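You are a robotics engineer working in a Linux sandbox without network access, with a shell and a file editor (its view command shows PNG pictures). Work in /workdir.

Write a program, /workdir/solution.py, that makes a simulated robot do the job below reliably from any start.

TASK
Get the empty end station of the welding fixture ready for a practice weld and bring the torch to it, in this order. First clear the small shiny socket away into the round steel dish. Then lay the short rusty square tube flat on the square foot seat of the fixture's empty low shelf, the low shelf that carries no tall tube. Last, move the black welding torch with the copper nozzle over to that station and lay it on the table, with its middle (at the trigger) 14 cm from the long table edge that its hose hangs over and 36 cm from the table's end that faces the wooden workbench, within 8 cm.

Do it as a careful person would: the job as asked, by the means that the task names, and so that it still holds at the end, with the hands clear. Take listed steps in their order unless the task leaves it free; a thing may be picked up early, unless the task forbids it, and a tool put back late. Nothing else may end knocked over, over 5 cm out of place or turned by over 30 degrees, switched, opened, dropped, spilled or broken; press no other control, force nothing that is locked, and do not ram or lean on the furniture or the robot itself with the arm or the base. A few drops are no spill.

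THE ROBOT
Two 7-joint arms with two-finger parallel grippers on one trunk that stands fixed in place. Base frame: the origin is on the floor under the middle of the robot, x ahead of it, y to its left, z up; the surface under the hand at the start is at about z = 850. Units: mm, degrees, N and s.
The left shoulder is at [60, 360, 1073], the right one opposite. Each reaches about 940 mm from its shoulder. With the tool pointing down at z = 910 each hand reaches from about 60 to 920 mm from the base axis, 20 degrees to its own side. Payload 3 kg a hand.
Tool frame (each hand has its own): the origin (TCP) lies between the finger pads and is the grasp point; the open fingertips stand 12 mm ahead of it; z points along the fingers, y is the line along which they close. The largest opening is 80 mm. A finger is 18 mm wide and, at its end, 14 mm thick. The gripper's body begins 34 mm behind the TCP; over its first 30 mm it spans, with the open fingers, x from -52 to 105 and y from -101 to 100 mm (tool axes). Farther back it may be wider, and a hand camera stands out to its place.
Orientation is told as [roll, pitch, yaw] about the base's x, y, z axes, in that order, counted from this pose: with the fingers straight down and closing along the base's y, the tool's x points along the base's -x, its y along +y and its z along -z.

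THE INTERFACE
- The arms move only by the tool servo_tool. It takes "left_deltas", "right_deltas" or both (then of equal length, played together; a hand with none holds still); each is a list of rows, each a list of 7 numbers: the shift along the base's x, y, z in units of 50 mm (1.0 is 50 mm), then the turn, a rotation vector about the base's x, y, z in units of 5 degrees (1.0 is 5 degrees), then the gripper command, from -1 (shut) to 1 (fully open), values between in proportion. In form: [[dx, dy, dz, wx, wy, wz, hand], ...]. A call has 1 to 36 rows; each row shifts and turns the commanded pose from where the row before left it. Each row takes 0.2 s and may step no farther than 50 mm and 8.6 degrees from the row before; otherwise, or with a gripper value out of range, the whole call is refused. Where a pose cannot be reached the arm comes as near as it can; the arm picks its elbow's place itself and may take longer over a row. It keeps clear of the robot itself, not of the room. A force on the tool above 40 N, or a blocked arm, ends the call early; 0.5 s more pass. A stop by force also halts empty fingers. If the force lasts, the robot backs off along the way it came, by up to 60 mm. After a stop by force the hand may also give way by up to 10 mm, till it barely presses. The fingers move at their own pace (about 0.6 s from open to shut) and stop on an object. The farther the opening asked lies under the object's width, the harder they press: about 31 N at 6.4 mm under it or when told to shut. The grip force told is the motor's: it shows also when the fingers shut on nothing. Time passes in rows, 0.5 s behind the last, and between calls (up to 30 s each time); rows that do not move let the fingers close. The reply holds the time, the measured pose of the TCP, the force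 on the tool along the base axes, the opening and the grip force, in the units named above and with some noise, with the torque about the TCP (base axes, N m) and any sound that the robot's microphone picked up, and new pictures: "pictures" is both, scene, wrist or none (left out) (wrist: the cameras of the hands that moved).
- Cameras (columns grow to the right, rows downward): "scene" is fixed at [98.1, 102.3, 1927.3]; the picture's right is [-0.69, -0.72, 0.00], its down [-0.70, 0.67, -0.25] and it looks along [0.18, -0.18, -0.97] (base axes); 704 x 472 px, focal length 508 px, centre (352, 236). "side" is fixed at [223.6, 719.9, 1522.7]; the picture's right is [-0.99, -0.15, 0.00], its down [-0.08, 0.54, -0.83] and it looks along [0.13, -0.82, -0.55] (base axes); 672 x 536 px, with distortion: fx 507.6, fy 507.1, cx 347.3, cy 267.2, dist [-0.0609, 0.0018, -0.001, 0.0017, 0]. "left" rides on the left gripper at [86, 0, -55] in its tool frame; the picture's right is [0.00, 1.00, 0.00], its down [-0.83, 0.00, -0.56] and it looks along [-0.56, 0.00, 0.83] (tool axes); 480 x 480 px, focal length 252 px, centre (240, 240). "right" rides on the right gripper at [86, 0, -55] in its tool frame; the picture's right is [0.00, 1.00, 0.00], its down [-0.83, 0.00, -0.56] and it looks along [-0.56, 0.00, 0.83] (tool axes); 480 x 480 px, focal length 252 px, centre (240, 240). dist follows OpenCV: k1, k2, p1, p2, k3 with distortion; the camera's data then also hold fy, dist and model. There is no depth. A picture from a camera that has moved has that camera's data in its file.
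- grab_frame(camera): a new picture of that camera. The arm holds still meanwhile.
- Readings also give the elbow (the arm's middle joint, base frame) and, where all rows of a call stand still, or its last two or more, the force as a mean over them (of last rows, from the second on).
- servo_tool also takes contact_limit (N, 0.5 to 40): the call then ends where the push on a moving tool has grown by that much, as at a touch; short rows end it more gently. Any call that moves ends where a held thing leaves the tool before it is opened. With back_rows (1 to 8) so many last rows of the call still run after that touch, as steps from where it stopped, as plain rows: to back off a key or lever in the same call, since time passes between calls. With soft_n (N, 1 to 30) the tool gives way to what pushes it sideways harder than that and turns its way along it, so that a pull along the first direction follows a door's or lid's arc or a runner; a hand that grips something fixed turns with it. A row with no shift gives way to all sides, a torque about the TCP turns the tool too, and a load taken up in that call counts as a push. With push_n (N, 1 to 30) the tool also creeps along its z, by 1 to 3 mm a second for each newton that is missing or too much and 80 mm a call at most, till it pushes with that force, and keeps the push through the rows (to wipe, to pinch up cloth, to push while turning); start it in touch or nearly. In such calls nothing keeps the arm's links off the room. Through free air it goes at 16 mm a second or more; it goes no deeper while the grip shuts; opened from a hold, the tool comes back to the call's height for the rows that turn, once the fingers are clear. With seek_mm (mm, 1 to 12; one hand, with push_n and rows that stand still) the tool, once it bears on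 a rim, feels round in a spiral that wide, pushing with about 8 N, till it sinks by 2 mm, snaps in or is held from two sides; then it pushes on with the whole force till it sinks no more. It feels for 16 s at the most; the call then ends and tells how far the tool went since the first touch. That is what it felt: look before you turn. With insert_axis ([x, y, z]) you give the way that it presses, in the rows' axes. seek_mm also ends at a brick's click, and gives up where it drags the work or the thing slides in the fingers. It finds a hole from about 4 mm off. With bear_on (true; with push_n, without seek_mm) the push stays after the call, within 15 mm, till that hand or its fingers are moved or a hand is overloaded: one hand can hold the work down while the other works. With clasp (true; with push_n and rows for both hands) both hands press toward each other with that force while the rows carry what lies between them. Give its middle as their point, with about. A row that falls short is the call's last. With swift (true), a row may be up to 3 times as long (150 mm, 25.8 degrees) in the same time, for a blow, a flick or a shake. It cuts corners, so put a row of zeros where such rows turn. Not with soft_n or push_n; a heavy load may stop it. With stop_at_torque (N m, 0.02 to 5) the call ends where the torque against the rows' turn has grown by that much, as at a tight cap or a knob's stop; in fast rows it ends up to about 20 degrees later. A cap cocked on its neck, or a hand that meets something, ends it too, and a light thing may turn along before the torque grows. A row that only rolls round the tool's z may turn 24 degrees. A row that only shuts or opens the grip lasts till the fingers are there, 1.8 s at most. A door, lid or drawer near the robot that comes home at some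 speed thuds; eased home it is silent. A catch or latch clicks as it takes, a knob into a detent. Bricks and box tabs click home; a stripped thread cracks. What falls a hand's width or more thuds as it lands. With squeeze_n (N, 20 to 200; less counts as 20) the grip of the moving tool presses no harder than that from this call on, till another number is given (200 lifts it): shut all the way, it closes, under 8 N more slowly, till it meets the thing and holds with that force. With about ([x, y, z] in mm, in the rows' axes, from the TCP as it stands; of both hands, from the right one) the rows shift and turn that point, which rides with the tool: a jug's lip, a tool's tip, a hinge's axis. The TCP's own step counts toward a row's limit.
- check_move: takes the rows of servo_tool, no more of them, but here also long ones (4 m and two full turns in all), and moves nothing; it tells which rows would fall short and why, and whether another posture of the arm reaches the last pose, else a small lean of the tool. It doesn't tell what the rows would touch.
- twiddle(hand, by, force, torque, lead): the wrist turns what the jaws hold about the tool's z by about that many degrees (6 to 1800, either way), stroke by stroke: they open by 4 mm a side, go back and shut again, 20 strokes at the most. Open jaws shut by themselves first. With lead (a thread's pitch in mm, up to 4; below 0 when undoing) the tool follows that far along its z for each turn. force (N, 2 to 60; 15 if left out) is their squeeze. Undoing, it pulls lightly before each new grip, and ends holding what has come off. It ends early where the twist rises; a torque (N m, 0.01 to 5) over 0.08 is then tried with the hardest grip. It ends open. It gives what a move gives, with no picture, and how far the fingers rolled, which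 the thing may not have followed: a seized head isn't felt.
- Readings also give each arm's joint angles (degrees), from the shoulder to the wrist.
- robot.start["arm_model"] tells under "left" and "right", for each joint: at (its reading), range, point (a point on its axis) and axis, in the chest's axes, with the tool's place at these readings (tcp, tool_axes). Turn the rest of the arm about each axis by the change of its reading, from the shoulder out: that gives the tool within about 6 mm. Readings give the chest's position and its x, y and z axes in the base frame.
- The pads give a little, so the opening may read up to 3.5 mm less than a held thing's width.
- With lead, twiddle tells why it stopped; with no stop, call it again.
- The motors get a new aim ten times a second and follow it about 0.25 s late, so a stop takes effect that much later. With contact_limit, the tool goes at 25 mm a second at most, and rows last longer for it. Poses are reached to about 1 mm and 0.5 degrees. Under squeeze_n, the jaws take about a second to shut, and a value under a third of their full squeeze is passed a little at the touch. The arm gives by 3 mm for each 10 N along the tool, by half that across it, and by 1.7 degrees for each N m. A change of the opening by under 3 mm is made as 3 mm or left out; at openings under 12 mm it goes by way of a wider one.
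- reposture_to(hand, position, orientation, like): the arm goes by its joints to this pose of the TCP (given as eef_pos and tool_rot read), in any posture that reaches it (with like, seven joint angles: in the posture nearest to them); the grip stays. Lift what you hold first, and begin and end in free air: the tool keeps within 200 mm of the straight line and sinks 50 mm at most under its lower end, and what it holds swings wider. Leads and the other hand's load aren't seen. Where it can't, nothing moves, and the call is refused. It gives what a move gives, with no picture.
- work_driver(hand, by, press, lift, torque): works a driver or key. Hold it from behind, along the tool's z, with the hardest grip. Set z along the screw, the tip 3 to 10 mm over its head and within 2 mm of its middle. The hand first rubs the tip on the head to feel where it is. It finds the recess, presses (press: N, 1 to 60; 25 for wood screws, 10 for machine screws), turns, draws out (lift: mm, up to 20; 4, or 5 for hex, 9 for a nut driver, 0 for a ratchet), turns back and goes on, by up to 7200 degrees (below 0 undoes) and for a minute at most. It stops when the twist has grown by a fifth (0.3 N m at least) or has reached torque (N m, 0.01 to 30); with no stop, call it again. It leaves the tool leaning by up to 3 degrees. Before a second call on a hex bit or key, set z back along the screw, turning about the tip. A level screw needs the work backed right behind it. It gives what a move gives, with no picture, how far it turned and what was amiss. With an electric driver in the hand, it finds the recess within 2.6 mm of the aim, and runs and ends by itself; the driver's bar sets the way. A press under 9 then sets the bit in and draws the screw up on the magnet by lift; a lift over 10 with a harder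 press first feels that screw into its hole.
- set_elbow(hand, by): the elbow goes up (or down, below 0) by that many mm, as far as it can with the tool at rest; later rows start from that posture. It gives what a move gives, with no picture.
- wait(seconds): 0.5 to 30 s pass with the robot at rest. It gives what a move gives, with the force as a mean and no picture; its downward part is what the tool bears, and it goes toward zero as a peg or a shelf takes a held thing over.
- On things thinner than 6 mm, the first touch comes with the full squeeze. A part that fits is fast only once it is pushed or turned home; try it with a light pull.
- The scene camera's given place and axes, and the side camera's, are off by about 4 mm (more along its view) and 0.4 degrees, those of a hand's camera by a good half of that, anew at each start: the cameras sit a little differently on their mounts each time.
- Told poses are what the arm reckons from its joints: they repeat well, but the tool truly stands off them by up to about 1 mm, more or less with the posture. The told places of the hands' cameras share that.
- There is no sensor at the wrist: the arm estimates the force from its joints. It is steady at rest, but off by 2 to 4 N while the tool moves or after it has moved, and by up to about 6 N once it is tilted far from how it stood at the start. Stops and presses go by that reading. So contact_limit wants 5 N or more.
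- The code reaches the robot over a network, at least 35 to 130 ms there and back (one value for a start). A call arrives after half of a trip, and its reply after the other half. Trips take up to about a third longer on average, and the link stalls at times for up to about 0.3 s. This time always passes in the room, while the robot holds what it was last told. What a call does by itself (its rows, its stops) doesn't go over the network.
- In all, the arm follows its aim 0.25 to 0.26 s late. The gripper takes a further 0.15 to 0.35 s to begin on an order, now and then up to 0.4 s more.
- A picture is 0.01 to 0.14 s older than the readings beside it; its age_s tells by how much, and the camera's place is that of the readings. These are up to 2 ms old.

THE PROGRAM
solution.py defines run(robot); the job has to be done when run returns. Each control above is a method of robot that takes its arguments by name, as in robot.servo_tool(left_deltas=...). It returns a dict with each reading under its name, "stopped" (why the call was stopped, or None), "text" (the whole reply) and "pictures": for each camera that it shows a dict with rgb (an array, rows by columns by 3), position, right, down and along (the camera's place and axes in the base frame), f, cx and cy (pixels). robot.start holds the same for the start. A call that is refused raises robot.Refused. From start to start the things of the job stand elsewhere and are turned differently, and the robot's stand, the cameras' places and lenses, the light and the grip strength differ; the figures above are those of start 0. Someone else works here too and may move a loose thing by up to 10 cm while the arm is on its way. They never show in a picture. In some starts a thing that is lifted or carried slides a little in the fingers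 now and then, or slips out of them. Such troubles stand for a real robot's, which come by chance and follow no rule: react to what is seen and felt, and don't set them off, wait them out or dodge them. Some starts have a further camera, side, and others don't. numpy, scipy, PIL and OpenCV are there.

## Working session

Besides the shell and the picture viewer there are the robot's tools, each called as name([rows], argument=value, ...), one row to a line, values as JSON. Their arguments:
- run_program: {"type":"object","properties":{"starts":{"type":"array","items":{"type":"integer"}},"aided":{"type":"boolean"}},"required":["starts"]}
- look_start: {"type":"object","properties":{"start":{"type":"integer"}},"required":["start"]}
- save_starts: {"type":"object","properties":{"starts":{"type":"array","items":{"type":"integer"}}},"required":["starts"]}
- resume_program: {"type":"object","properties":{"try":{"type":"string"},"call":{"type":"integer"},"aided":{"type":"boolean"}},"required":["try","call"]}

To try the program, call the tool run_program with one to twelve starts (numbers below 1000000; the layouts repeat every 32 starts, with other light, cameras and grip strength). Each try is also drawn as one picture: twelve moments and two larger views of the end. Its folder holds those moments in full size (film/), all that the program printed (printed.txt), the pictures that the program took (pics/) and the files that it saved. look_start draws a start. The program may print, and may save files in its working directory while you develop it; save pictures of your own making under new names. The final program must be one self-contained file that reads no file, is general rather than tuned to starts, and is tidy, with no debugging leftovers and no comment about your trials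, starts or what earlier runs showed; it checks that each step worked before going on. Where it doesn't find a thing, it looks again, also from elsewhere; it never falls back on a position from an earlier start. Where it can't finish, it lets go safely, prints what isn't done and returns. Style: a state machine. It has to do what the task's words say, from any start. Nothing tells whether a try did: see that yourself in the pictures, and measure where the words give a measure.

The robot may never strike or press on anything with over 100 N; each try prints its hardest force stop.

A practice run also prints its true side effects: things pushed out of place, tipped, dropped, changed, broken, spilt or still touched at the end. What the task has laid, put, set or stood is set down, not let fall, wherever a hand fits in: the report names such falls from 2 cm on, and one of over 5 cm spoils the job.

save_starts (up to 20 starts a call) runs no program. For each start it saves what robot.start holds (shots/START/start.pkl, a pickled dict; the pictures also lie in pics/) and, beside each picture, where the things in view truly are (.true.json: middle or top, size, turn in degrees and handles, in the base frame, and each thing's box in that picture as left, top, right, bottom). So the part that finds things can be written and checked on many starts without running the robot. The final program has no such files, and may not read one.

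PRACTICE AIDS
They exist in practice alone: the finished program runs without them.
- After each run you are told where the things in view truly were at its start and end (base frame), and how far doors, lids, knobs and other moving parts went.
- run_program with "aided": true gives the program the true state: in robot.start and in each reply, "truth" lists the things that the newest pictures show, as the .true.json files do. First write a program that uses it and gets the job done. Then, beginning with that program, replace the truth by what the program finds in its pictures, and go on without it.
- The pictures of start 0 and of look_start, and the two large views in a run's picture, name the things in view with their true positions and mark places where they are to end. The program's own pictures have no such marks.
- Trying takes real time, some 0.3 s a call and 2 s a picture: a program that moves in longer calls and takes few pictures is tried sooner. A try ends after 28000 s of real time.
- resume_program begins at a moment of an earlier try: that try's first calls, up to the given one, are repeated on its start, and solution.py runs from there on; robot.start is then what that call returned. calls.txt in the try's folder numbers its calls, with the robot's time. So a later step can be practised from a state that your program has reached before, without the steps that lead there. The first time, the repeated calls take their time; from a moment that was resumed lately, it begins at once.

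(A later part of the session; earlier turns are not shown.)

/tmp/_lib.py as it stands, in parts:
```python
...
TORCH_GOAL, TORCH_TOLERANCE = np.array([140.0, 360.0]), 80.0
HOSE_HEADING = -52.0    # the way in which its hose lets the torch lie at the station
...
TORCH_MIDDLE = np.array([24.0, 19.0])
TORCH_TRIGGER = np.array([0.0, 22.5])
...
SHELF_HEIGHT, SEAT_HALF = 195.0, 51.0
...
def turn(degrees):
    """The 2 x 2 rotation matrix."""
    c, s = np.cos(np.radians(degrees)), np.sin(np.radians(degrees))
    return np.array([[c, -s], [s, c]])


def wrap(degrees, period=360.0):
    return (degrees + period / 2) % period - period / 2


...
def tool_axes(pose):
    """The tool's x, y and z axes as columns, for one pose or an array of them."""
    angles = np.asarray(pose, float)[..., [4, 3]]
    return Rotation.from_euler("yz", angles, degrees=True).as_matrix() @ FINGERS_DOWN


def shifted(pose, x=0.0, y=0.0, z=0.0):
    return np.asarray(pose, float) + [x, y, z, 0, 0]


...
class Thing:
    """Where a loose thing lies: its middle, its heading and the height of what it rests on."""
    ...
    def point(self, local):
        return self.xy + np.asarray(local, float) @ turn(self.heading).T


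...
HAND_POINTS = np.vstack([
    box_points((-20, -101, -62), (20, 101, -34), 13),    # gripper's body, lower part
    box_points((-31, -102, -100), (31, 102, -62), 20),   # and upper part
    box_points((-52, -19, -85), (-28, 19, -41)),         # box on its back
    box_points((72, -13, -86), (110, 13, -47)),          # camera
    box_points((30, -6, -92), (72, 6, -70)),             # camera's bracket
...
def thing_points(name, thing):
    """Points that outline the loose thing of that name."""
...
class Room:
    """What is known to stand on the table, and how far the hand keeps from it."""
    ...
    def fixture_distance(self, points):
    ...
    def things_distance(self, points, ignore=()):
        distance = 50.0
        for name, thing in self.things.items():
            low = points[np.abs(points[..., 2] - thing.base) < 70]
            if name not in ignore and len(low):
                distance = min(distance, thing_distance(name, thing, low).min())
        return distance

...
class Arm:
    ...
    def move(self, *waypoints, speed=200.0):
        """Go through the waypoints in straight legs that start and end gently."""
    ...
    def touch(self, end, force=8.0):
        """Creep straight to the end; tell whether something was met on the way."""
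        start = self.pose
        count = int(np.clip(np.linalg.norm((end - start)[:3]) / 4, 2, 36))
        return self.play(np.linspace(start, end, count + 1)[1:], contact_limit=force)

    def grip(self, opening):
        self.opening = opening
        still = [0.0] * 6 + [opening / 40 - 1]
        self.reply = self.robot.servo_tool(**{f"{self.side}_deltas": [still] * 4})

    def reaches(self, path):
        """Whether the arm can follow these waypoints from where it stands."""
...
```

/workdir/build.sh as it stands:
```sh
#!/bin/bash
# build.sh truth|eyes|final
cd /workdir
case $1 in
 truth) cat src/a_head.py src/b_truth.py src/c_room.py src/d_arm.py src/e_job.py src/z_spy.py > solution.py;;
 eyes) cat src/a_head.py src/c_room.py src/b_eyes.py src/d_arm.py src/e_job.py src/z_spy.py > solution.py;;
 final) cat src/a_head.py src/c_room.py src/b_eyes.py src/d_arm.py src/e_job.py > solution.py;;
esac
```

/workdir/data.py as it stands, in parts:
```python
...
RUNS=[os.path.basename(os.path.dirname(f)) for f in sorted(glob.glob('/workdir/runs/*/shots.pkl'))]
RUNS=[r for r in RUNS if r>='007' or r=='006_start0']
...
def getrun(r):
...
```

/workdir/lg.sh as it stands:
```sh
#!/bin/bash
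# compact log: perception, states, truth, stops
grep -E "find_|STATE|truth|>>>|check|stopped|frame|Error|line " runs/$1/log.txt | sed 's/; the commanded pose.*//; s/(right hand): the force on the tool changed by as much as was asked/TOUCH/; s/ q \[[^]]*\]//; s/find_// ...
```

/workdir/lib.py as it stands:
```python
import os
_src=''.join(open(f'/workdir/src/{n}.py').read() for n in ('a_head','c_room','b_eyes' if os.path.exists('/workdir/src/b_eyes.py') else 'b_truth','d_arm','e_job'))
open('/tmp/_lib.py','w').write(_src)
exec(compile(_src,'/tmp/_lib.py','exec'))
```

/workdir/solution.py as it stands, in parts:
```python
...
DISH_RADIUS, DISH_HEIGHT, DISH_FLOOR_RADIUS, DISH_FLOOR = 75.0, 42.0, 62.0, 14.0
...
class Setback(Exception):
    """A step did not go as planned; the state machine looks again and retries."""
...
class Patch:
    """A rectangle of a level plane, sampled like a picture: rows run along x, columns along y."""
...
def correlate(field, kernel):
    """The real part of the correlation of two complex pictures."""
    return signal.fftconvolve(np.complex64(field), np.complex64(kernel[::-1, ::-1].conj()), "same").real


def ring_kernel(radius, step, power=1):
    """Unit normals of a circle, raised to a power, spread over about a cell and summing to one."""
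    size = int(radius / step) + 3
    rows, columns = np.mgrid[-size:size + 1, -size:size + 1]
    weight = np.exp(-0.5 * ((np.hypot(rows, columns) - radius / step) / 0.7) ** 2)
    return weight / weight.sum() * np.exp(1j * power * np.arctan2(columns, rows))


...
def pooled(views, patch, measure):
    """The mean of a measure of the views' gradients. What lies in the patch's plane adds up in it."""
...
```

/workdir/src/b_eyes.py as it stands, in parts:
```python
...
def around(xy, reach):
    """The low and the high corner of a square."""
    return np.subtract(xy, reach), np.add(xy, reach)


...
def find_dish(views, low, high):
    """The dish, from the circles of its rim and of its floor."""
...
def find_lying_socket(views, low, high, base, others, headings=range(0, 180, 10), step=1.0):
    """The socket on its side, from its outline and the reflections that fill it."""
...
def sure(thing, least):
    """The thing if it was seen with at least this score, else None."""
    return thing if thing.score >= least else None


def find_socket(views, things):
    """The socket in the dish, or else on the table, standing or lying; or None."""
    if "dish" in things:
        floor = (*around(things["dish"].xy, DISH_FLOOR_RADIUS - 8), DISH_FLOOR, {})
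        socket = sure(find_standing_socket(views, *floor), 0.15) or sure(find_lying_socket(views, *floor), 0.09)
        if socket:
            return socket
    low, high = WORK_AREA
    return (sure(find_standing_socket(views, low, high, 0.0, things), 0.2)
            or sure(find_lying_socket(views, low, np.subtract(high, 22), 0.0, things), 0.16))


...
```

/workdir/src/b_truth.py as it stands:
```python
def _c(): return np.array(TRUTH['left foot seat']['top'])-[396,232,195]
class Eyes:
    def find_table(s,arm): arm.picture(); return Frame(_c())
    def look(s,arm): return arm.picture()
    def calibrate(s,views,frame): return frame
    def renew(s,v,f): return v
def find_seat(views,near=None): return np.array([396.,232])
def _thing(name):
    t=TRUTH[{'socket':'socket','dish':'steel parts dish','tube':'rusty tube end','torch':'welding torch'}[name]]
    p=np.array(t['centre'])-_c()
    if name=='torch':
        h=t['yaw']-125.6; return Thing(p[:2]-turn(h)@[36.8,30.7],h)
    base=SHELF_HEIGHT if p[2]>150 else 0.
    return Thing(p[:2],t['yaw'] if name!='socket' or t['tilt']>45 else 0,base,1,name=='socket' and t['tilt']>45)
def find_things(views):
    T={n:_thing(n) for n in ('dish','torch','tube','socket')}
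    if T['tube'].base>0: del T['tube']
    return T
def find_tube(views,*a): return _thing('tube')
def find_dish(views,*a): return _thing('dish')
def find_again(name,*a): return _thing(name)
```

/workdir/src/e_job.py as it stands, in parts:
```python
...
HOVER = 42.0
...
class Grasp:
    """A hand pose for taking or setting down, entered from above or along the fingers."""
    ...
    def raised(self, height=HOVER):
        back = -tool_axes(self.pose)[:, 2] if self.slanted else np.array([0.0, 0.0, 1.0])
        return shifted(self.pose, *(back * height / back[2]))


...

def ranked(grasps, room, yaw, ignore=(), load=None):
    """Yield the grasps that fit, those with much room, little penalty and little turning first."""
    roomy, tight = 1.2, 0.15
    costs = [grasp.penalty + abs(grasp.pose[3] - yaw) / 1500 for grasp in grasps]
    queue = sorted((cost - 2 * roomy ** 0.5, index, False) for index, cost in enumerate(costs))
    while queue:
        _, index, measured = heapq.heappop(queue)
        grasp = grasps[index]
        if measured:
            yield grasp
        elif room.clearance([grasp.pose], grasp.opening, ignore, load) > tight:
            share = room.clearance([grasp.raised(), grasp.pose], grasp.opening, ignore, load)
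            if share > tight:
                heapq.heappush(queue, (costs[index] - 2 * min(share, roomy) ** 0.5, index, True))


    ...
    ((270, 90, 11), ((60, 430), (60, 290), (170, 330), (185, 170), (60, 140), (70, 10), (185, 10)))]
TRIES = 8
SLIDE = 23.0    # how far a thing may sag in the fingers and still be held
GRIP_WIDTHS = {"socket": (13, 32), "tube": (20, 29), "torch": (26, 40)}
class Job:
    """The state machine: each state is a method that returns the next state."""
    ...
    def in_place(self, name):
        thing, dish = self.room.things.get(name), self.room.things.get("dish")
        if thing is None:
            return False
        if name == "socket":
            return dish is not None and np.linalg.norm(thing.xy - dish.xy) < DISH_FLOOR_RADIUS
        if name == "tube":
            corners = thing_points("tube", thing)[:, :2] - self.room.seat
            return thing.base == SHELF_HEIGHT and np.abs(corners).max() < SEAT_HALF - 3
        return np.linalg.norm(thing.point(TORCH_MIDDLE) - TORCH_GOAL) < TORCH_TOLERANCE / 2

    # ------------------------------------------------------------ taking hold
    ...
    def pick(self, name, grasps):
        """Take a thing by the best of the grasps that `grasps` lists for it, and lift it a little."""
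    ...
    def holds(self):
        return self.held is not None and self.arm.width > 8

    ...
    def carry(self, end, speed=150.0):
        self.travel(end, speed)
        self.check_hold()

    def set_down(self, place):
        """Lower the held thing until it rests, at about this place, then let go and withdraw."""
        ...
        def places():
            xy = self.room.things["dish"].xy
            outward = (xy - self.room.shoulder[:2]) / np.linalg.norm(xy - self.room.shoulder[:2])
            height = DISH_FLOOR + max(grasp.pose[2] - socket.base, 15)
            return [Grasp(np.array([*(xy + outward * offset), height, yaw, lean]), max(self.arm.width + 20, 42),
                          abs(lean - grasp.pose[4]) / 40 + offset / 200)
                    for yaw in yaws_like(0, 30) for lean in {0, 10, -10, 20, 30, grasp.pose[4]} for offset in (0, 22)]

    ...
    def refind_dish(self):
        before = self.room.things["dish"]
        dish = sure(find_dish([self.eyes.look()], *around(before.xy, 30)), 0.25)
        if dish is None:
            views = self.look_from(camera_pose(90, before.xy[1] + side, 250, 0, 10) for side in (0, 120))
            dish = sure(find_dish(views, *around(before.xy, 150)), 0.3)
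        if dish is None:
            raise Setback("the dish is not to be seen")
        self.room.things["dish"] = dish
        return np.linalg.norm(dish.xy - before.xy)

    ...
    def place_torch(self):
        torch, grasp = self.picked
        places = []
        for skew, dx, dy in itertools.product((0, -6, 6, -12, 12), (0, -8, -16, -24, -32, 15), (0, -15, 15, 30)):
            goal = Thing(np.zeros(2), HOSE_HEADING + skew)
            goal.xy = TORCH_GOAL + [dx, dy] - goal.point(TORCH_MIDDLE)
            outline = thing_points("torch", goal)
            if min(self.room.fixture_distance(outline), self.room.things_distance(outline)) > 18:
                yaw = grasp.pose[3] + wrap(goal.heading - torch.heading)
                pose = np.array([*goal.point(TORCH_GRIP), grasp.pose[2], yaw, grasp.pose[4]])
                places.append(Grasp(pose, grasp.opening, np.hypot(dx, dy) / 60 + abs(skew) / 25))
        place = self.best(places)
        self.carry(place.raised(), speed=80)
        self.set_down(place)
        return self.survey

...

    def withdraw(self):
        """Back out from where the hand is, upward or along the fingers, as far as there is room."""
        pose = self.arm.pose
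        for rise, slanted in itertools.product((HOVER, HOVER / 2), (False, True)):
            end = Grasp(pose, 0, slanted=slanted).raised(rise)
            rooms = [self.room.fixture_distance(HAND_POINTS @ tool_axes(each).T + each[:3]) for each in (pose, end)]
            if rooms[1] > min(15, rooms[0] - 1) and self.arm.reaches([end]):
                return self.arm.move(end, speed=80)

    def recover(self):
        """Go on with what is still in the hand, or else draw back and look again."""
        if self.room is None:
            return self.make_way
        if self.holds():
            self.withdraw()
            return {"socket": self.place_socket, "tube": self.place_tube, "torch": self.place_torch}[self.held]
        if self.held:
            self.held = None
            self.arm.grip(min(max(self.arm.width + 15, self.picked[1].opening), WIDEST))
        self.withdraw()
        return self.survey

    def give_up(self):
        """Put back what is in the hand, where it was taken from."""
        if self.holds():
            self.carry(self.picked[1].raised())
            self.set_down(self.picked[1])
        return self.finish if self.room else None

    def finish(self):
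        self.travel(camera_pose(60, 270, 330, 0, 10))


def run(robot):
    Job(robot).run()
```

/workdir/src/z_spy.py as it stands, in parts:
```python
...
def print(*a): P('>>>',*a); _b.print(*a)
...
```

```bash
cd /workdir && python - <<'E'
p='src/e_job.py'; s=open(p).read()
s=s.replace("TRIES = 8\n","TRIES = 12\n")
old=s[s.index('    def withdraw(self):'):s.index('    def recover(self):')]
new='''    def withdraw(self):
        """Back out from just over the table or the shelf, upward or along the fingers, if there is room."""
        pose = self.arm.pose
        height = pose[2] - SHELF_HEIGHT * (pose[2] > SHELF_HEIGHT)
        for goal, slanted in itertools.product((1.6 * HOVER, HOVER), (False, True)):
            end = Grasp(pose, 0, slanted=slanted).raised(max(goal - height, 0))
            rooms = [self.room.fixture_distance(HAND_POINTS @ tool_axes(each).T + each[:3]) for each in (pose, end)]
            if rooms[1] > min(15, rooms[0] - 1) and self.arm.reaches([end]):
                self.arm.move(end, speed=80)
                return

'''
s=s.replace(old,new)
old=s[s.index('    def give_up(self):'):s.index('    def finish(self):')]
new='''    def give_up(self):
        """Put back what is in the hand: where it was taken from, or else on what lies under it."""
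        if self.holds():
            grasp = self.picked[1]
            try:
                self.carry(grasp.raised())
                self.set_down(grasp)
            except (Setback, self.robot.Refused):
                self.arm.touch(shifted(self.arm.pose, z=14 - self.arm.pose[2]))
                self.arm.grip(grasp.opening)
                self.held = None
                self.withdraw()
        return self.finish if self.room else None

'''
s=s.replace(old,new)
s=s.replace('''        return np.linalg.norm(thing.point(TORCH_MIDDLE) - TORCH_GOAL) < TORCH_TOLERANCE / 2
''','''        return torch_miss(thing) < TORCH_TOLERANCE - 12
''')
old=s[s.index('        for skew, dx, dy in itertools.product((0, -6'):s.index('                yaw = grasp.pose[3] + wrap(goal.heading')]
new='''        for skew, dx, dy in itertools.product((0, -6, 6, -12, 12), range(-48, 25, 8), range(-30, 46, 15)):
            goal = Thing(np.zeros(2), HOSE_HEADING + skew)
            goal.xy = TORCH_GOAL + [dx, dy] - goal.point(TORCH_MIDDLE)
            outline = thing_points("torch", goal)
            room = min(self.room.fixture_distance(outline), self.room.things_distance(outline))
            if room > 18 and torch_miss(goal) < TORCH_TOLERANCE - 18:
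'''
s=s.replace(old,new)
s=s.replace('''def ranked(''','''def torch_miss(torch):
    """How far the torch's middle or its trigger, whichever is worse, lies from the goal."""
    return np.linalg.norm(torch.point([TORCH_MIDDLE, TORCH_TRIGGER]) - TORCH_GOAL, axis=1).max()


def ranked(''')
open(p,'w').write(s)
p='src/b_eyes.py'; s=open(p).read()
s=s.replace("*floor), 0.15) or sure(find_lying_socket(views, *floor), 0.09)","*floor), 0.14) or sure(find_lying_socket(views, *floor), 0.07)")
open(p,'w').write(s)
E
cat > t_b.py <<'E'
from data import *
rng=np.random.default_rng(0); F=[]
for r in [r for r in RUNS if r>'011'][:10]:
    S,G=getrun(r)
    for g in G:
        if g[0]['tag']=='place_socket':
            d=g[0]['T']['dish'].xy; v=[g[0]['view']]
            f=[find_dish(v,*around(d+turn(a)@[rr,0],30)) for a in range(0,360,45) for rr in (50,75,100)]
            print(r,'%.2f'%find_dish(v,*around(d,30)).score,'false %.2f'%max(t.score for t in f if np.linalg.norm(t.xy-d)>12))
E
timeout 500 python -u t_b.py; python - <<'E'
import sys; sys.path.insert(0,'/workdir')
from lib import *
R=Room(np.array([-240,90,223.]),np.array([396,232.]))
for d in [(120,90),(179,150),(150,250),(220,220),(230,150),(100,230),(200,250)]:
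    R.things={'dish':Thing(np.array(d,float))}; ok=[]
    for skew, dx, dy in itertools.product((0, -6, 6, -12, 12), range(-48, 25, 8), range(-30, 46, 15)):
        goal = Thing(np.zeros(2), HOSE_HEADING + skew); goal.xy = TORCH_GOAL + [dx, dy] - goal.point(TORCH_MIDDLE); o=thing_points("torch", goal)
        if min(R.fixture_distance(o),R.things_distance(o))>18 and torch_miss(goal)<62: ok.append((round(np.hypot(dx, dy) / 60 + abs(skew) / 25,2),skew,dx,dy))
    print(d,len(ok),sorted(ok)[:2])
E
```

```text
(120, 90) 90 [(np.float64(0.27), 0, -16, 0), (np.float64(0.37), -6, -8, 0)]
(179, 150) 17 [(np.float64(0.27), 0, -16, 0), (np.float64(0.37), 0, -16, 15)]
(150, 250) 0 []
(220, 220) 0 []
(230, 150) 2 [(np.float64(0.57), 0, -16, 30), (np.float64(0.83), 6, -32, 15)]
(100, 230) 2 [(np.float64(0.57), 0, -16, 30), (np.float64(1.05), -12, 16, 30)]
(200, 250) 0 []Traceback (most recent call last):
  File "/workdir/t_b.py", line 9, in <module>
    print(r,'%.2f'%find_dish(v,*around(d,30)).score,'false %.2f'%max(t.score for t in f if np.linalg.norm(t.xy-d)>12))
                                                                 ~~~^^^^^^^^^^^^^^^^^^^^^^^^^^^^^^^^^^^^^^^^^^^^^^^^^
ValueError: max() iterable argument is empty
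```

```bash
cd /workdir && python - <<'E'
p='src/e_job.py'; s=open(p).read()
old=s[s.index('def torch_miss'):s.index('def ranked(')]
new='''def torch_miss(torch):
    """How far the torch lies from its goal: by its middle, or a little more leniently by its trigger."""
    middle, trigger = np.linalg.norm(torch.point([TORCH_MIDDLE, TORCH_TRIGGER]) - TORCH_GOAL, axis=1)
    return max(middle, trigger - 10)


'''
s=s.replace(old,new)
s=s.replace("itertools.product((0, -6, 6, -12, 12), range(-48, 25, 8), range(-30, 46, 15))","itertools.product(range(-24, 25, 6), range(-48, 25, 8), range(-30, 46, 15))")
s=s.replace("*around(before.xy, 30)), 0.25)","*around(before.xy, 30)), 0.2)")
open(p,'w').write(s)
E
cat > t_b.py <<'E'
from data import *
for r in [r for r in RUNS if r>'011'][:12]:
    S,G=getrun(r)
    for g in G:
        if g[0]['tag']=='place_socket':
            d=g[0]['T']['dish'].xy; v=[g[0]['view']]; score=0
            for radius, z in ((DISH_RADIUS - 1, DISH_HEIGHT), (DISH_FLOOR_RADIUS, DISH_FLOOR)):
                patch = Patch(*around(d,200), z, 2.0)
                score += correlate(pooled(v, patch, edges), ring_kernel(radius, patch.step, 2)) / 2
            print('%.2f/%.2f'%(score.max(),(score*(np.linalg.norm(patch.places()-d,axis=-1)>20)).max()),end=' ')
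E
timeout 500 python -u t_b.py
cat > odd2.py <<'E'
# dev: tumble the socket into the dish near its wall, survey, end
_survey=Job.survey; _N=[0]
def _odd(self):
    nxt=_survey(self)
    if _N[0]==1: return None
    TAG[0]='odd'
    self.pick('socket',socket_grasps)
    d=self.room.things['dish'].xy; rng=np.random.default_rng(int(d[0]*10))
    a=rng.uniform(0,360); yaw=self.arm.pose[3]; xy=d+turn(a)@[46,0]
    self.carry(np.array([*xy,110,a if a<250 else a-360,0]))
    self.arm.move(np.array([*xy,85,self.arm.pose[3],25]))
    self.arm.grip(50); self.held=None; self.arm.move(shifted(self.arm.pose,z=40)); _N[0]=1
    return self.survey
_odd.__name__='survey'; Job.survey=_odd
E
./build.sh eyes; cat odd2.py >> solution.py
```

```text
0.44/0.18 0.44/0.19 0.35/0.15 0.38/0.18 0.34/0.13 0.43/0.19 0.33/0.17 0.35/0.21 0.41/0.20 0.33/0.16 0.29/0.10 
```

run_program(starts=[96,97,99,101,104,107], aided=true)

```text
start 96: the program ran to its end; ended at 107 s after 72 calls; force stops 0; side effects: none; picture: runs/013_start96/film.png
truly, at the start (base frame, mm): socket middle [294.0, -136.0, 864.0], turned 19.0 degrees; steel parts dish middle [350.0, -258.0, 871.0], turned 24.0 degrees; rusty tube end middle [363.0, -46.0, 863.0], turned 51.0 degrees; left foot seat top [646.0, -118.0, 1045.0], turned 90.0 degrees; welding torch middle [350.0, 130.0, 868.0], turned 77.0 degrees; welding table rear corner top [385.0, -140.0, 850.0], turned 90.0 degrees; middle clamp bar middle [686.0, 162.0, 1182.0], turned to 0.0 degrees (shut -1.0, open 82.0); welding fixture middle [663.0, 152.0, 1156.0], turned 90.0 degrees; mitred upright middle [646.0, 419.0, 1299.0], turned -90.0 degrees; middle clamp lever middle [822.0, 162.0, 1168.0], turned to -0.0 degrees (shut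 0.0, open 58.0); gas nozzle middle [484.0, 8.0, 872.0], turned 77.0 degrees; foot plate middle [641.0, 426.0, 1048.0], turned 90.0 degrees; torch trigger middle [321.0, 154.0, 867.0], slid to -0.0 (shut 0.0, open 5.0)
truly, at the end (base frame, mm): socket middle [374.0, -271.0, 872.0], turned -179.0 degrees; steel parts dish middle [350.0, -258.0, 871.0], turned 24.0 degrees; rusty tube end middle [363.0, -46.0, 863.0], turned 51.0 degrees; left foot seat top [646.0, -118.0, 1045.0], turned 90.0 degrees; welding torch middle [350.0, 130.0, 868.0], turned 77.0 degrees; welding table rear corner top [385.0, -140.0, 850.0], turned 90.0 degrees; gas nozzle middle [484.0, 8.0, 872.0], turned 77.0 degrees; knurled table bolt middle [625.0, -25.0, 862.0], turned 90.0 degrees; knurled table bolt middle [725.0, -75.0, 862.0], turned 90.0 degrees; mitred upright middle [646.0, 419.0, 1299.0], turned -90.0 degrees; welding fixture middle [663.0, 152.0, 1156.0], turned 90.0 degrees; foot plate middle [641.0, 426.0, 1048.0], turned 90.0 degrees
truly, parts that move: middle clamp bar turns from -1 (shut) to 82 (open) degrees: 0 at the start, 0 to 0 on the way, 0 at the end; middle clamp lever turns from 0 (shut) to 58 (open) degrees: -0 at the start, -0 to -0 on the way, -0 at the end; torch trigger slides from 0 (shut) to 5 (open) mm: -0 at the start, -0 to -0 on the way, -0 at the end
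Not done: the tube is not seen on the seat; the torch is not seen at the station.

start 97: the program ran to its end; ended at 155 s after 109 calls; force stops 0; side effects: none; picture: runs/013_start97/film.png
truly, at the start (base frame, mm): socket middle [535.0, 35.0, 864.0], turned 34.0 degrees; steel parts dish middle [428.0, -223.0, 871.0], turned -135.0 degrees; rusty tube end middle [424.0, -55.0, 863.0], turned -48.0 degrees; left foot seat top [696.0, -68.0, 1045.0], turned 90.0 degrees; welding torch middle [413.0, 204.0, 868.0], turned 90.0 degrees; welding table rear corner top [435.0, -90.0, 850.0], turned 90.0 degrees; left push clamp lever middle [729.0, -136.0, 1336.0], turned to 98.0 degrees (shut 0.0, open 98.0); left clamp bar middle [737.0, -112.0, 1381.0], turned to 0.0 degrees (shut -1.0, open 82.0); middle clamp bar middle [736.0, 212.0, 1182.0], turned to 0.0 degrees (shut -1.0, open 82.0); welding fixture middle [713.0, 202.0, 1156.0], turned 90.0 degrees; mitred upright middle [696.0, 469.0, 1299.0], turned -90.0 degrees; middle clamp lever middle [872.0, 212.0, 1168.0], turned to -0.0 degrees (shut 0.0, open 58.0); torch trigger middle [380.0, 221.0, 867.0], slid to -0.0 (shut 0.0, open 5.0); gas nozzle middle [571.0, 114.0, 872.0], turned 90.0 degrees
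truly, at the end (base frame, mm): socket middle [462.0, -245.0, 873.0], turned -135.0 degrees; steel parts dish middle [428.0, -223.0, 871.0], turned -134.0 degrees; rusty tube end middle [424.0, -55.0, 863.0], turned -48.0 degrees; left foot seat top [696.0, -68.0, 1045.0], turned 90.0 degrees; welding torch middle [413.0, 204.0, 868.0], turned 90.0 degrees; welding table rear corner top [435.0, -90.0, 850.0], turned 90.0 degrees; knurled table bolt middle [675.0, 25.0, 862.0], turned 90.0 degrees; left push clamp lever middle [729.0, -136.0, 1336.0], turned to 98.0 degrees (shut 0.0, open 98.0); gas nozzle middle [571.0, 114.0, 872.0], turned 90.0 degrees; knurled table bolt middle [775.0, -25.0, 862.0], turned 90.0 degrees; left clamp bar middle [737.0, -112.0, 1381.0], turned to 0.0 degrees (shut -1.0, open 82.0); mitred upright middle [696.0, 469.0, 1299.0], turned -90.0 degrees; welding fixture middle [713.0, 202.0, 1156.0], turned 90.0 degrees
truly, parts that move: left push clamp lever turns from 0 (shut) to 98 (open) degrees: 98 at the start, 98 to 98 on the way, 98 at the end; left clamp bar turns from -1 (shut) to 82 (open) degrees: 0 at the start, 0 to 0 on the way, 0 at the end; middle clamp bar turns from -1 (shut) to 82 (open) degrees: 0 at the start, 0 to 0 on the way, 0 at the end; middle clamp lever turns from 0 (shut) to 58 (open) degrees: -0 at the start, -0 to -0 on the way, -0 at the end; torch trigger slides from 0 (shut) to 5 (open) mm: -0 at the start, -0 to -0 on the way, -0 at the end
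survey: the socket is no longer where it was
Not done: the tube is not seen on the seat; the torch is not seen at the station.

start 99: the program ran to its end; ended at 146 s after 101 calls; force stops 0; side effects: none; picture: runs/013_start99/film.png
truly, at the start (base frame, mm): socket middle [513.0, 36.0, 864.0], turned 28.0 degrees; steel parts dish middle [448.0, -240.0, 871.0], turned 4.0 degrees; rusty tube end middle [329.0, -75.0, 863.0], turned 158.0 degrees; left foot seat top [696.0, -68.0, 1045.0], turned 90.0 degrees; welding torch middle [413.0, 204.0, 868.0], turned 90.0 degrees; welding table rear corner top [435.0, -90.0, 850.0], turned 90.0 degrees; middle clamp bar middle [736.0, 212.0, 1182.0], turned to 0.0 degrees (shut -1.0, open 82.0); mitred upright middle [696.0, 469.0, 1299.0], turned -90.0 degrees; left clamp lever middle [721.0, -246.0, 1381.0], turned to -0.0 degrees (shut 0.0, open 58.0); welding fixture middle [713.0, 202.0, 1156.0], turned 90.0 degrees; left clamp bar middle [737.0, -112.0, 1381.0], turned to 0.0 degrees (shut -1.0, open 82.0); foot plate middle [691.0, 476.0, 1048.0], turned 90.0 degrees; middle clamp lever middle [872.0, 212.0, 1168.0], turned to -0.0 degrees (shut 0.0, open 58.0); knurled table bolt middle [675.0, 325.0, 862.0], turned 90.0 degrees; gas nozzle middle [571.0, 115.0, 872.0], turned 90.0 degrees; knurled table bolt middle [775.0, 375.0, 862.0], turned 90.0 degrees
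truly, at the end (base frame, mm): socket middle [479.0, -220.0, 878.0], turned 22.0 degrees; steel parts dish middle [448.0, -240.0, 871.0], turned 4.0 degrees; rusty tube end middle [329.0, -75.0, 863.0], turned 158.0 degrees; left foot seat top [696.0, -68.0, 1045.0], turned 90.0 degrees; welding torch middle [413.0, 204.0, 868.0], turned 90.0 degrees; welding table rear corner top [435.0, -90.0, 850.0], turned 90.0 degrees; knurled table bolt middle [675.0, 25.0, 862.0], turned 90.0 degrees; gas nozzle middle [571.0, 115.0, 872.0], turned 90.0 degrees; knurled table bolt middle [775.0, -25.0, 862.0], turned 90.0 degrees; left clamp lever middle [721.0, -246.0, 1381.0], turned to -0.0 degrees (shut 0.0, open 58.0); left clamp bar middle [737.0, -112.0, 1381.0], turned to 0.0 degrees (shut -1.0, open 82.0); mitred upright middle [696.0, 469.0, 1299.0], turned -90.0 degrees; welding fixture middle [713.0, 202.0, 1156.0], turned 90.0 degrees
truly, parts that move: middle clamp bar turns from -1 (shut) to 82 (open) degrees: 0 at the start, 0 to 0 on the way, 0 at the end; left clamp lever turns from 0 (shut) to 58 (open) degrees: -0 at the start, -0 to -0 on the way, -0 at the end; left clamp bar turns from -1 (shut) to 82 (open) degrees: 0 at the start, 0 to 0 on the way, 0 at the end; middle clamp lever turns from 0 (shut) to 58 (open) degrees: -0 at the start, -0 to -0 on the way, -0 at the end; torch trigger slides from 0 (shut) to 5 (open) mm: -0 at the start, -0 to -0 on the way, -0 at the end
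survey: the socket is no longer where it was
Not done: the tube is not seen on the seat; the torch is not seen at the station.

start 101: the program ran to its end; ended at 123 s after 76 calls; force stops 0; side effects: none; picture: runs/013_start101/film.png
truly, at the start (base frame, mm): socket middle [551.0, -31.0, 864.0], turned -63.0 degrees; steel parts dish middle [515.0, -269.0, 871.0], turned -100.0 degrees; rusty tube end middle [509.0, -95.0, 863.0], turned -75.0 degrees; left foot seat top [746.0, -118.0, 1045.0], turned 90.0 degrees; welding torch middle [463.0, 154.0, 868.0], turned 90.0 degrees; welding table rear corner top [485.0, -140.0, 850.0], turned 90.0 degrees; left push clamp plunger middle [739.0, -170.0, 1336.0], slid to 12.1 (shut -1.0, open 14.0); left push clamp lever middle [779.0, -186.0, 1336.0], turned to 98.0 degrees (shut 0.0, open 98.0); left clamp lever middle [771.0, -297.0, 1381.0], turned to -0.0 degrees (shut 0.0, open 58.0); left clamp bar middle [787.0, -162.0, 1381.0], turned to 0.0 degrees (shut -1.0, open 82.0); middle clamp bar middle [786.0, 162.0, 1182.0], turned to 0.0 degrees (shut -1.0, open 82.0); mitred upright middle [746.0, 419.0, 1299.0], turned -90.0 degrees; welding fixture middle [763.0, 152.0, 1156.0], turned 90.0 degrees; torch trigger middle [430.0, 171.0, 867.0], slid to -0.0 (shut 0.0, open 5.0); right clamp bar middle [787.0, 460.0, 1387.0], turned to 0.0 degrees (shut -1.0, open 82.0); foot plate middle [741.0, 426.0, 1048.0], turned 90.0 degrees
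truly, at the end (base frame, mm): socket middle [492.0, -228.0, 872.0], turned 157.0 degrees; steel parts dish middle [515.0, -269.0, 871.0], turned -100.0 degrees; rusty tube end middle [509.0, -95.0, 863.0], turned -75.0 degrees; left foot seat top [746.0, -118.0, 1045.0], turned 90.0 degrees; welding torch middle [463.0, 154.0, 868.0], turned 90.0 degrees; welding table rear corner top [485.0, -140.0, 850.0], turned 90.0 degrees; left push clamp plunger middle [739.0, -170.0, 1336.0], slid to 12.1 (shut -1.0, open 14.0); knurled table bolt middle [725.0, -25.0, 862.0], turned 90.0 degrees; left push clamp lever middle [779.0, -186.0, 1336.0], turned to 98.0 degrees (shut 0.0, open 98.0); gas nozzle middle [621.0, 64.0, 872.0], turned 90.0 degrees; knurled table bolt middle [825.0, -75.0, 862.0], turned 90.0 degrees; left clamp lever middle [771.0, -297.0, 1381.0], turned to -0.0 degrees (shut 0.0, open 58.0); left clamp bar middle [787.0, -162.0, 1381.0], turned to 0.0 degrees (shut -1.0, open 82.0); welding fixture middle [763.0, 152.0, 1156.0], turned 90.0 degrees
truly, parts that move: left push clamp plunger slides from -1 (shut) to 14 (open) mm: 12.1 at the start, 12.1 to 12.1 on the way, 12.1 at the end; left push clamp lever turns from 0 (shut) to 98 (open) degrees: 98 at the start, 98 to 98 on the way, 98 at the end; left clamp lever turns from 0 (shut) to 58 (open) degrees: -0 at the start, -0 to -0 on the way, -0 at the end; left clamp bar turns from -1 (shut) to 82 (open) degrees: 0 at the start, 0 to 0 on the way, 0 at the end; middle clamp bar turns from -1 (shut) to 82 (open) degrees: 0 at the start, 0 to 0 on the way, 0 at the end; torch trigger slides from 0 (shut) to 5 (open) mm: -0 at the start, -0 to -0 on the way, -0 at the end; right clamp bar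 turns from -1 (shut) to 82 (open) degrees: 0 at the start, 0 to 0 on the way, 0 at the end; middle clamp lever turns from 0 (shut) to 58 (open) degrees: -0 at the start, -0 to -0 on the way, -0 at the end
Not done: the tube is not seen on the seat; the torch is not seen at the station.

start 104: the program ran to its end; ended at 143 s after 75 calls; force stops 0; side effects: none; picture: runs/013_start104/film.png
truly, at the start (base frame, mm): socket middle [367.0, -126.0, 864.0], turned 48.0 degrees; steel parts dish middle [458.0, -263.0, 871.0], turned -38.0 degrees; rusty tube end middle [558.0, -74.0, 863.0], turned 35.0 degrees; left foot seat top [746.0, -118.0, 1045.0], turned 90.0 degrees; welding torch middle [463.0, 154.0, 868.0], turned 90.0 degrees; welding table rear corner top [485.0, -140.0, 850.0], turned 90.0 degrees; middle clamp bar middle [786.0, 162.0, 1182.0], turned to 0.0 degrees (shut -1.0, open 82.0); left clamp lever middle [771.0, -297.0, 1381.0], turned to -0.0 degrees (shut 0.0, open 58.0); mitred upright middle [746.0, 419.0, 1299.0], turned -90.0 degrees; left push clamp lever middle [779.0, -186.0, 1336.0], turned to 98.0 degrees (shut 0.0, open 98.0); welding fixture middle [763.0, 152.0, 1156.0], turned 90.0 degrees; left clamp bar middle [787.0, -162.0, 1381.0], turned to 0.0 degrees (shut -1.0, open 82.0); middle clamp lever middle [922.0, 162.0, 1168.0], turned to -0.0 degrees (shut 0.0, open 58.0); foot plate middle [741.0, 426.0, 1048.0], turned 90.0 degrees; knurled table bolt middle [725.0, 275.0, 862.0], turned 90.0 degrees; gas nozzle middle [621.0, 64.0, 872.0], turned 90.0 degrees
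truly, at the end (base frame, mm): socket middle [474.0, -306.0, 872.0], turned -115.0 degrees; steel parts dish middle [458.0, -263.0, 871.0], turned -38.0 degrees; rusty tube end middle [558.0, -74.0, 863.0], turned 35.0 degrees; left foot seat top [746.0, -118.0, 1045.0], turned 90.0 degrees; welding torch middle [463.0, 154.0, 868.0], turned 90.0 degrees; welding table rear corner top [485.0, -140.0, 850.0], turned 90.0 degrees; knurled table bolt middle [725.0, -25.0, 862.0], turned 90.0 degrees; left push clamp lever middle [779.0, -186.0, 1336.0], turned to 98.0 degrees (shut 0.0, open 98.0); gas nozzle middle [621.0, 64.0, 872.0], turned 90.0 degrees; knurled table bolt middle [825.0, -75.0, 862.0], turned 90.0 degrees; left clamp lever middle [771.0, -297.0, 1381.0], turned to -0.0 degrees (shut 0.0, open 58.0); left clamp bar middle [787.0, -162.0, 1381.0], turned to 0.0 degrees (shut -1.0, open 82.0); welding fixture middle [763.0, 152.0, 1156.0], turned 90.0 degrees
truly, parts that move: middle clamp bar turns from -1 (shut) to 82 (open) degrees: 0 at the start, 0 to 0 on the way, 0 at the end; left clamp lever turns from 0 (shut) to 58 (open) degrees: -0 at the start, -0 to -0 on the way, -0 at the end; left push clamp lever turns from 0 (shut) to 98 (open) degrees: 98 at the start, 98 to 98 on the way, 98 at the end; left clamp bar turns from -1 (shut) to 82 (open) degrees: 0 at the start, 0 to 0 on the way, 0 at the end; middle clamp lever turns from 0 (shut) to 58 (open) degrees: -0 at the start, -0 to -0 on the way, -0 at the end; torch trigger slides from 0 (shut) to 5 (open) mm: -0 at the start, -0 to -0 on the way, -0 at the end
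Not done: the tube is not seen on the seat; the torch is not seen at the station.

start 107: the program ran to its end; ended at 112 s after 72 calls; force stops 0; side effects: none; picture: runs/013_start107/film.png
truly, at the start (base frame, mm): socket middle [506.0, -82.0, 864.0], turned -156.0 degrees; steel parts dish middle [396.0, -348.0, 871.0], turned -48.0 degrees; rusty tube end middle [456.0, -156.0, 863.0], turned -40.0 degrees; left foot seat top [696.0, -218.0, 1045.0], turned 90.0 degrees; welding torch middle [413.0, 54.0, 868.0], turned 90.0 degrees; welding table rear corner top [435.0, -240.0, 850.0], turned 90.0 degrees; middle clamp bar middle [736.0, 62.0, 1182.0], turned to 0.0 degrees (shut -1.0, open 82.0); welding fixture middle [713.0, 52.0, 1156.0], turned 90.0 degrees; mitred upright middle [696.0, 319.0, 1299.0], turned -90.0 degrees; left clamp lever middle [721.0, -397.0, 1381.0], turned to -0.0 degrees (shut 0.0, open 58.0); middle clamp lever middle [872.0, 62.0, 1168.0], turned to -0.0 degrees (shut 0.0, open 58.0); left push clamp lever middle [729.0, -286.0, 1336.0], turned to 98.0 degrees (shut 0.0, open 98.0); left clamp bar middle [737.0, -262.0, 1381.0], turned to 0.0 degrees (shut -1.0, open 82.0); foot plate middle [691.0, 326.0, 1048.0], turned 90.0 degrees; gas nozzle middle [571.0, -36.0, 872.0], turned 90.0 degrees; knurled table bolt middle [675.0, 175.0, 862.0], turned 90.0 degrees
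truly, at the end (base frame, mm): socket middle [435.0, -361.0, 872.0], turned -6.0 degrees; steel parts dish middle [396.0, -348.0, 871.0], turned -48.0 degrees; rusty tube end middle [456.0, -156.0, 863.0], turned -40.0 degrees; left foot seat top [696.0, -218.0, 1045.0], turned 90.0 degrees; welding torch middle [413.0, 54.0, 868.0], turned 90.0 degrees; welding table rear corner top [435.0, -240.0, 850.0], turned 90.0 degrees; knurled table bolt middle [675.0, -125.0, 862.0], turned 90.0 degrees; left push clamp lever middle [729.0, -286.0, 1336.0], turned to 98.0 degrees (shut 0.0, open 98.0); gas nozzle middle [571.0, -36.0, 872.0], turned 90.0 degrees; knurled table bolt middle [775.0, -175.0, 862.0], turned 90.0 degrees; left clamp lever middle [721.0, -397.0, 1381.0], turned to -0.0 degrees (shut 0.0, open 58.0); left clamp bar middle [737.0, -262.0, 1381.0], turned to 0.0 degrees (shut -1.0, open 82.0); welding fixture middle [713.0, 52.0, 1156.0], turned 90.0 degrees
truly, parts that move: middle clamp bar turns from -1 (shut) to 82 (open) degrees: 0 at the start, 0 to 0 on the way, 0 at the end; left clamp lever turns from 0 (shut) to 58 (open) degrees: -0 at the start, -0 to -0 on the way, -0 at the end; middle clamp lever turns from 0 (shut) to 58 (open) degrees: -0 at the start, -0 to -0 on the way, -0 at the end; left push clamp lever turns from 0 (shut) to 98 (open) degrees: 98 at the start, 98 to 98 on the way, 98 at the end; left clamp bar turns from -1 (shut) to 82 (open) degrees: 0 at the start, 0 to 0 on the way, 0 at the end; torch trigger slides from 0 (shut) to 5 (open) mm: -0 at the start, -0 to -0 on the way, -0 at the end
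Not done: the tube is not seen on the seat; the torch is not seen at the station.
```

```bash
cd /workdir && for d in runs/013_*; do echo $d; ./lg.sh ${d#runs/} 100 | grep -E "truth di" | head -1;  ./lg.sh ${d#runs/} 100 | grep -E "truth so" | tail -1; ./lg.sh ${d#runs/} 100 | tac | sed '/STATE survey/q' | tac | grep socket; done
```

```text
runs/013_start101
 truth di [165.0, 81.0, 21.0] -100.0 0
 truth so [142.0, 122.0, 22.0] 157.0 90
 standing_socket 6 ([124.7, 134.3], 0.0, 14.0, '0.08')
 lying_socket 6 ([142.2, 120.8], 60.0, 14.0, '0.17')
runs/013_start104
 truth di [108.0, 87.0, 21.0] -38.0 0
 truth so [124.0, 44.0, 22.0] -115.0 90
 standing_socket 6 ([125.1, 56.5], 0.0, 14.0, '0.08')
 lying_socket 6 ([125.3, 44.7], 160.0, 14.0, '0.15')
runs/013_start107
 truth di [96.0, 102.0, 21.0] -48.0 0
 truth so [135.0, 89.0, 22.0] -6.0 90
 standing_socket 6 ([149.2, 143.1], 0.0, 14.0, '0.07')
 lying_socket 6 ([134.6, 88.3], 80.0, 14.0, '0.12')
runs/013_start96
 truth di [100.0, 92.0, 21.0] 24.0 0
 truth so [124.0, 79.0, 22.0] -179.0 90
 standing_socket 6 ([57.7, 42.9], 0.0, 14.0, '0.08')
 lying_socket 6 ([124.1, 81.5], 90.0, 14.0, '0.11')
runs/013_start97
 truth di [128.0, 77.0, 21.0] -135.0 0
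 truth so [162.0, 55.0, 23.0] -135.0 90
 standing_socket 6 ([80.8, 31.9], 0.0, 14.0, '0.09')
 lying_socket 6 ([164.8, 53.8], 140.0, 14.0, '0.16')
runs/013_start99
 truth di [148.0, 60.0, 21.0] 4.0 0
 truth so [179.0, 80.0, 28.0] 22.0 0
 standing_socket 6 ([179.0, 79.8], 0.0, 14.0, '0.25')
```

```bash
cd /workdir && sed -i 's/\*around(before.xy, 30)), 0.2)/*around(before.xy, 30)), 0.23)/' src/e_job.py && cat > odd3.py <<'E'
# dev: skip the socket, drop the tube on the way to the shelf, go on till it lies on the seat
_ip=Job.in_place; Job.in_place=lambda self,name: name!='tube' or _ip(self,name)
_carry=Job.carry; _N=[0]
def _odd(self,end,speed=150.0):
    if not _N[0] and end[0]>350:
        _N[0]=1
        d=self.room.things['dish'].xy; x=XS[int(d[0]+d[1])//3%len(XS)]
        p=np.array([x-45,*end[1:]]); self.arm.move(p)
        rows=self.arm.rows([shifted(p,x=k) for k in (10,25,45,65,85,95)])
        for r in rows[1:]: r[6]=0.2
        self.arm.opening=48; self.arm.reply=self.robot.servo_tool(right_deltas=rows); self.held=None; _b.print('dropped at',x)
        raise Setback('odd')
    return _carry(self,end,speed)
Job.carry=_odd
XS=[215,230,245,255,265,275]
E
./build.sh eyes; cat odd3.py >> solution.py
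```

```text
(no output)
```

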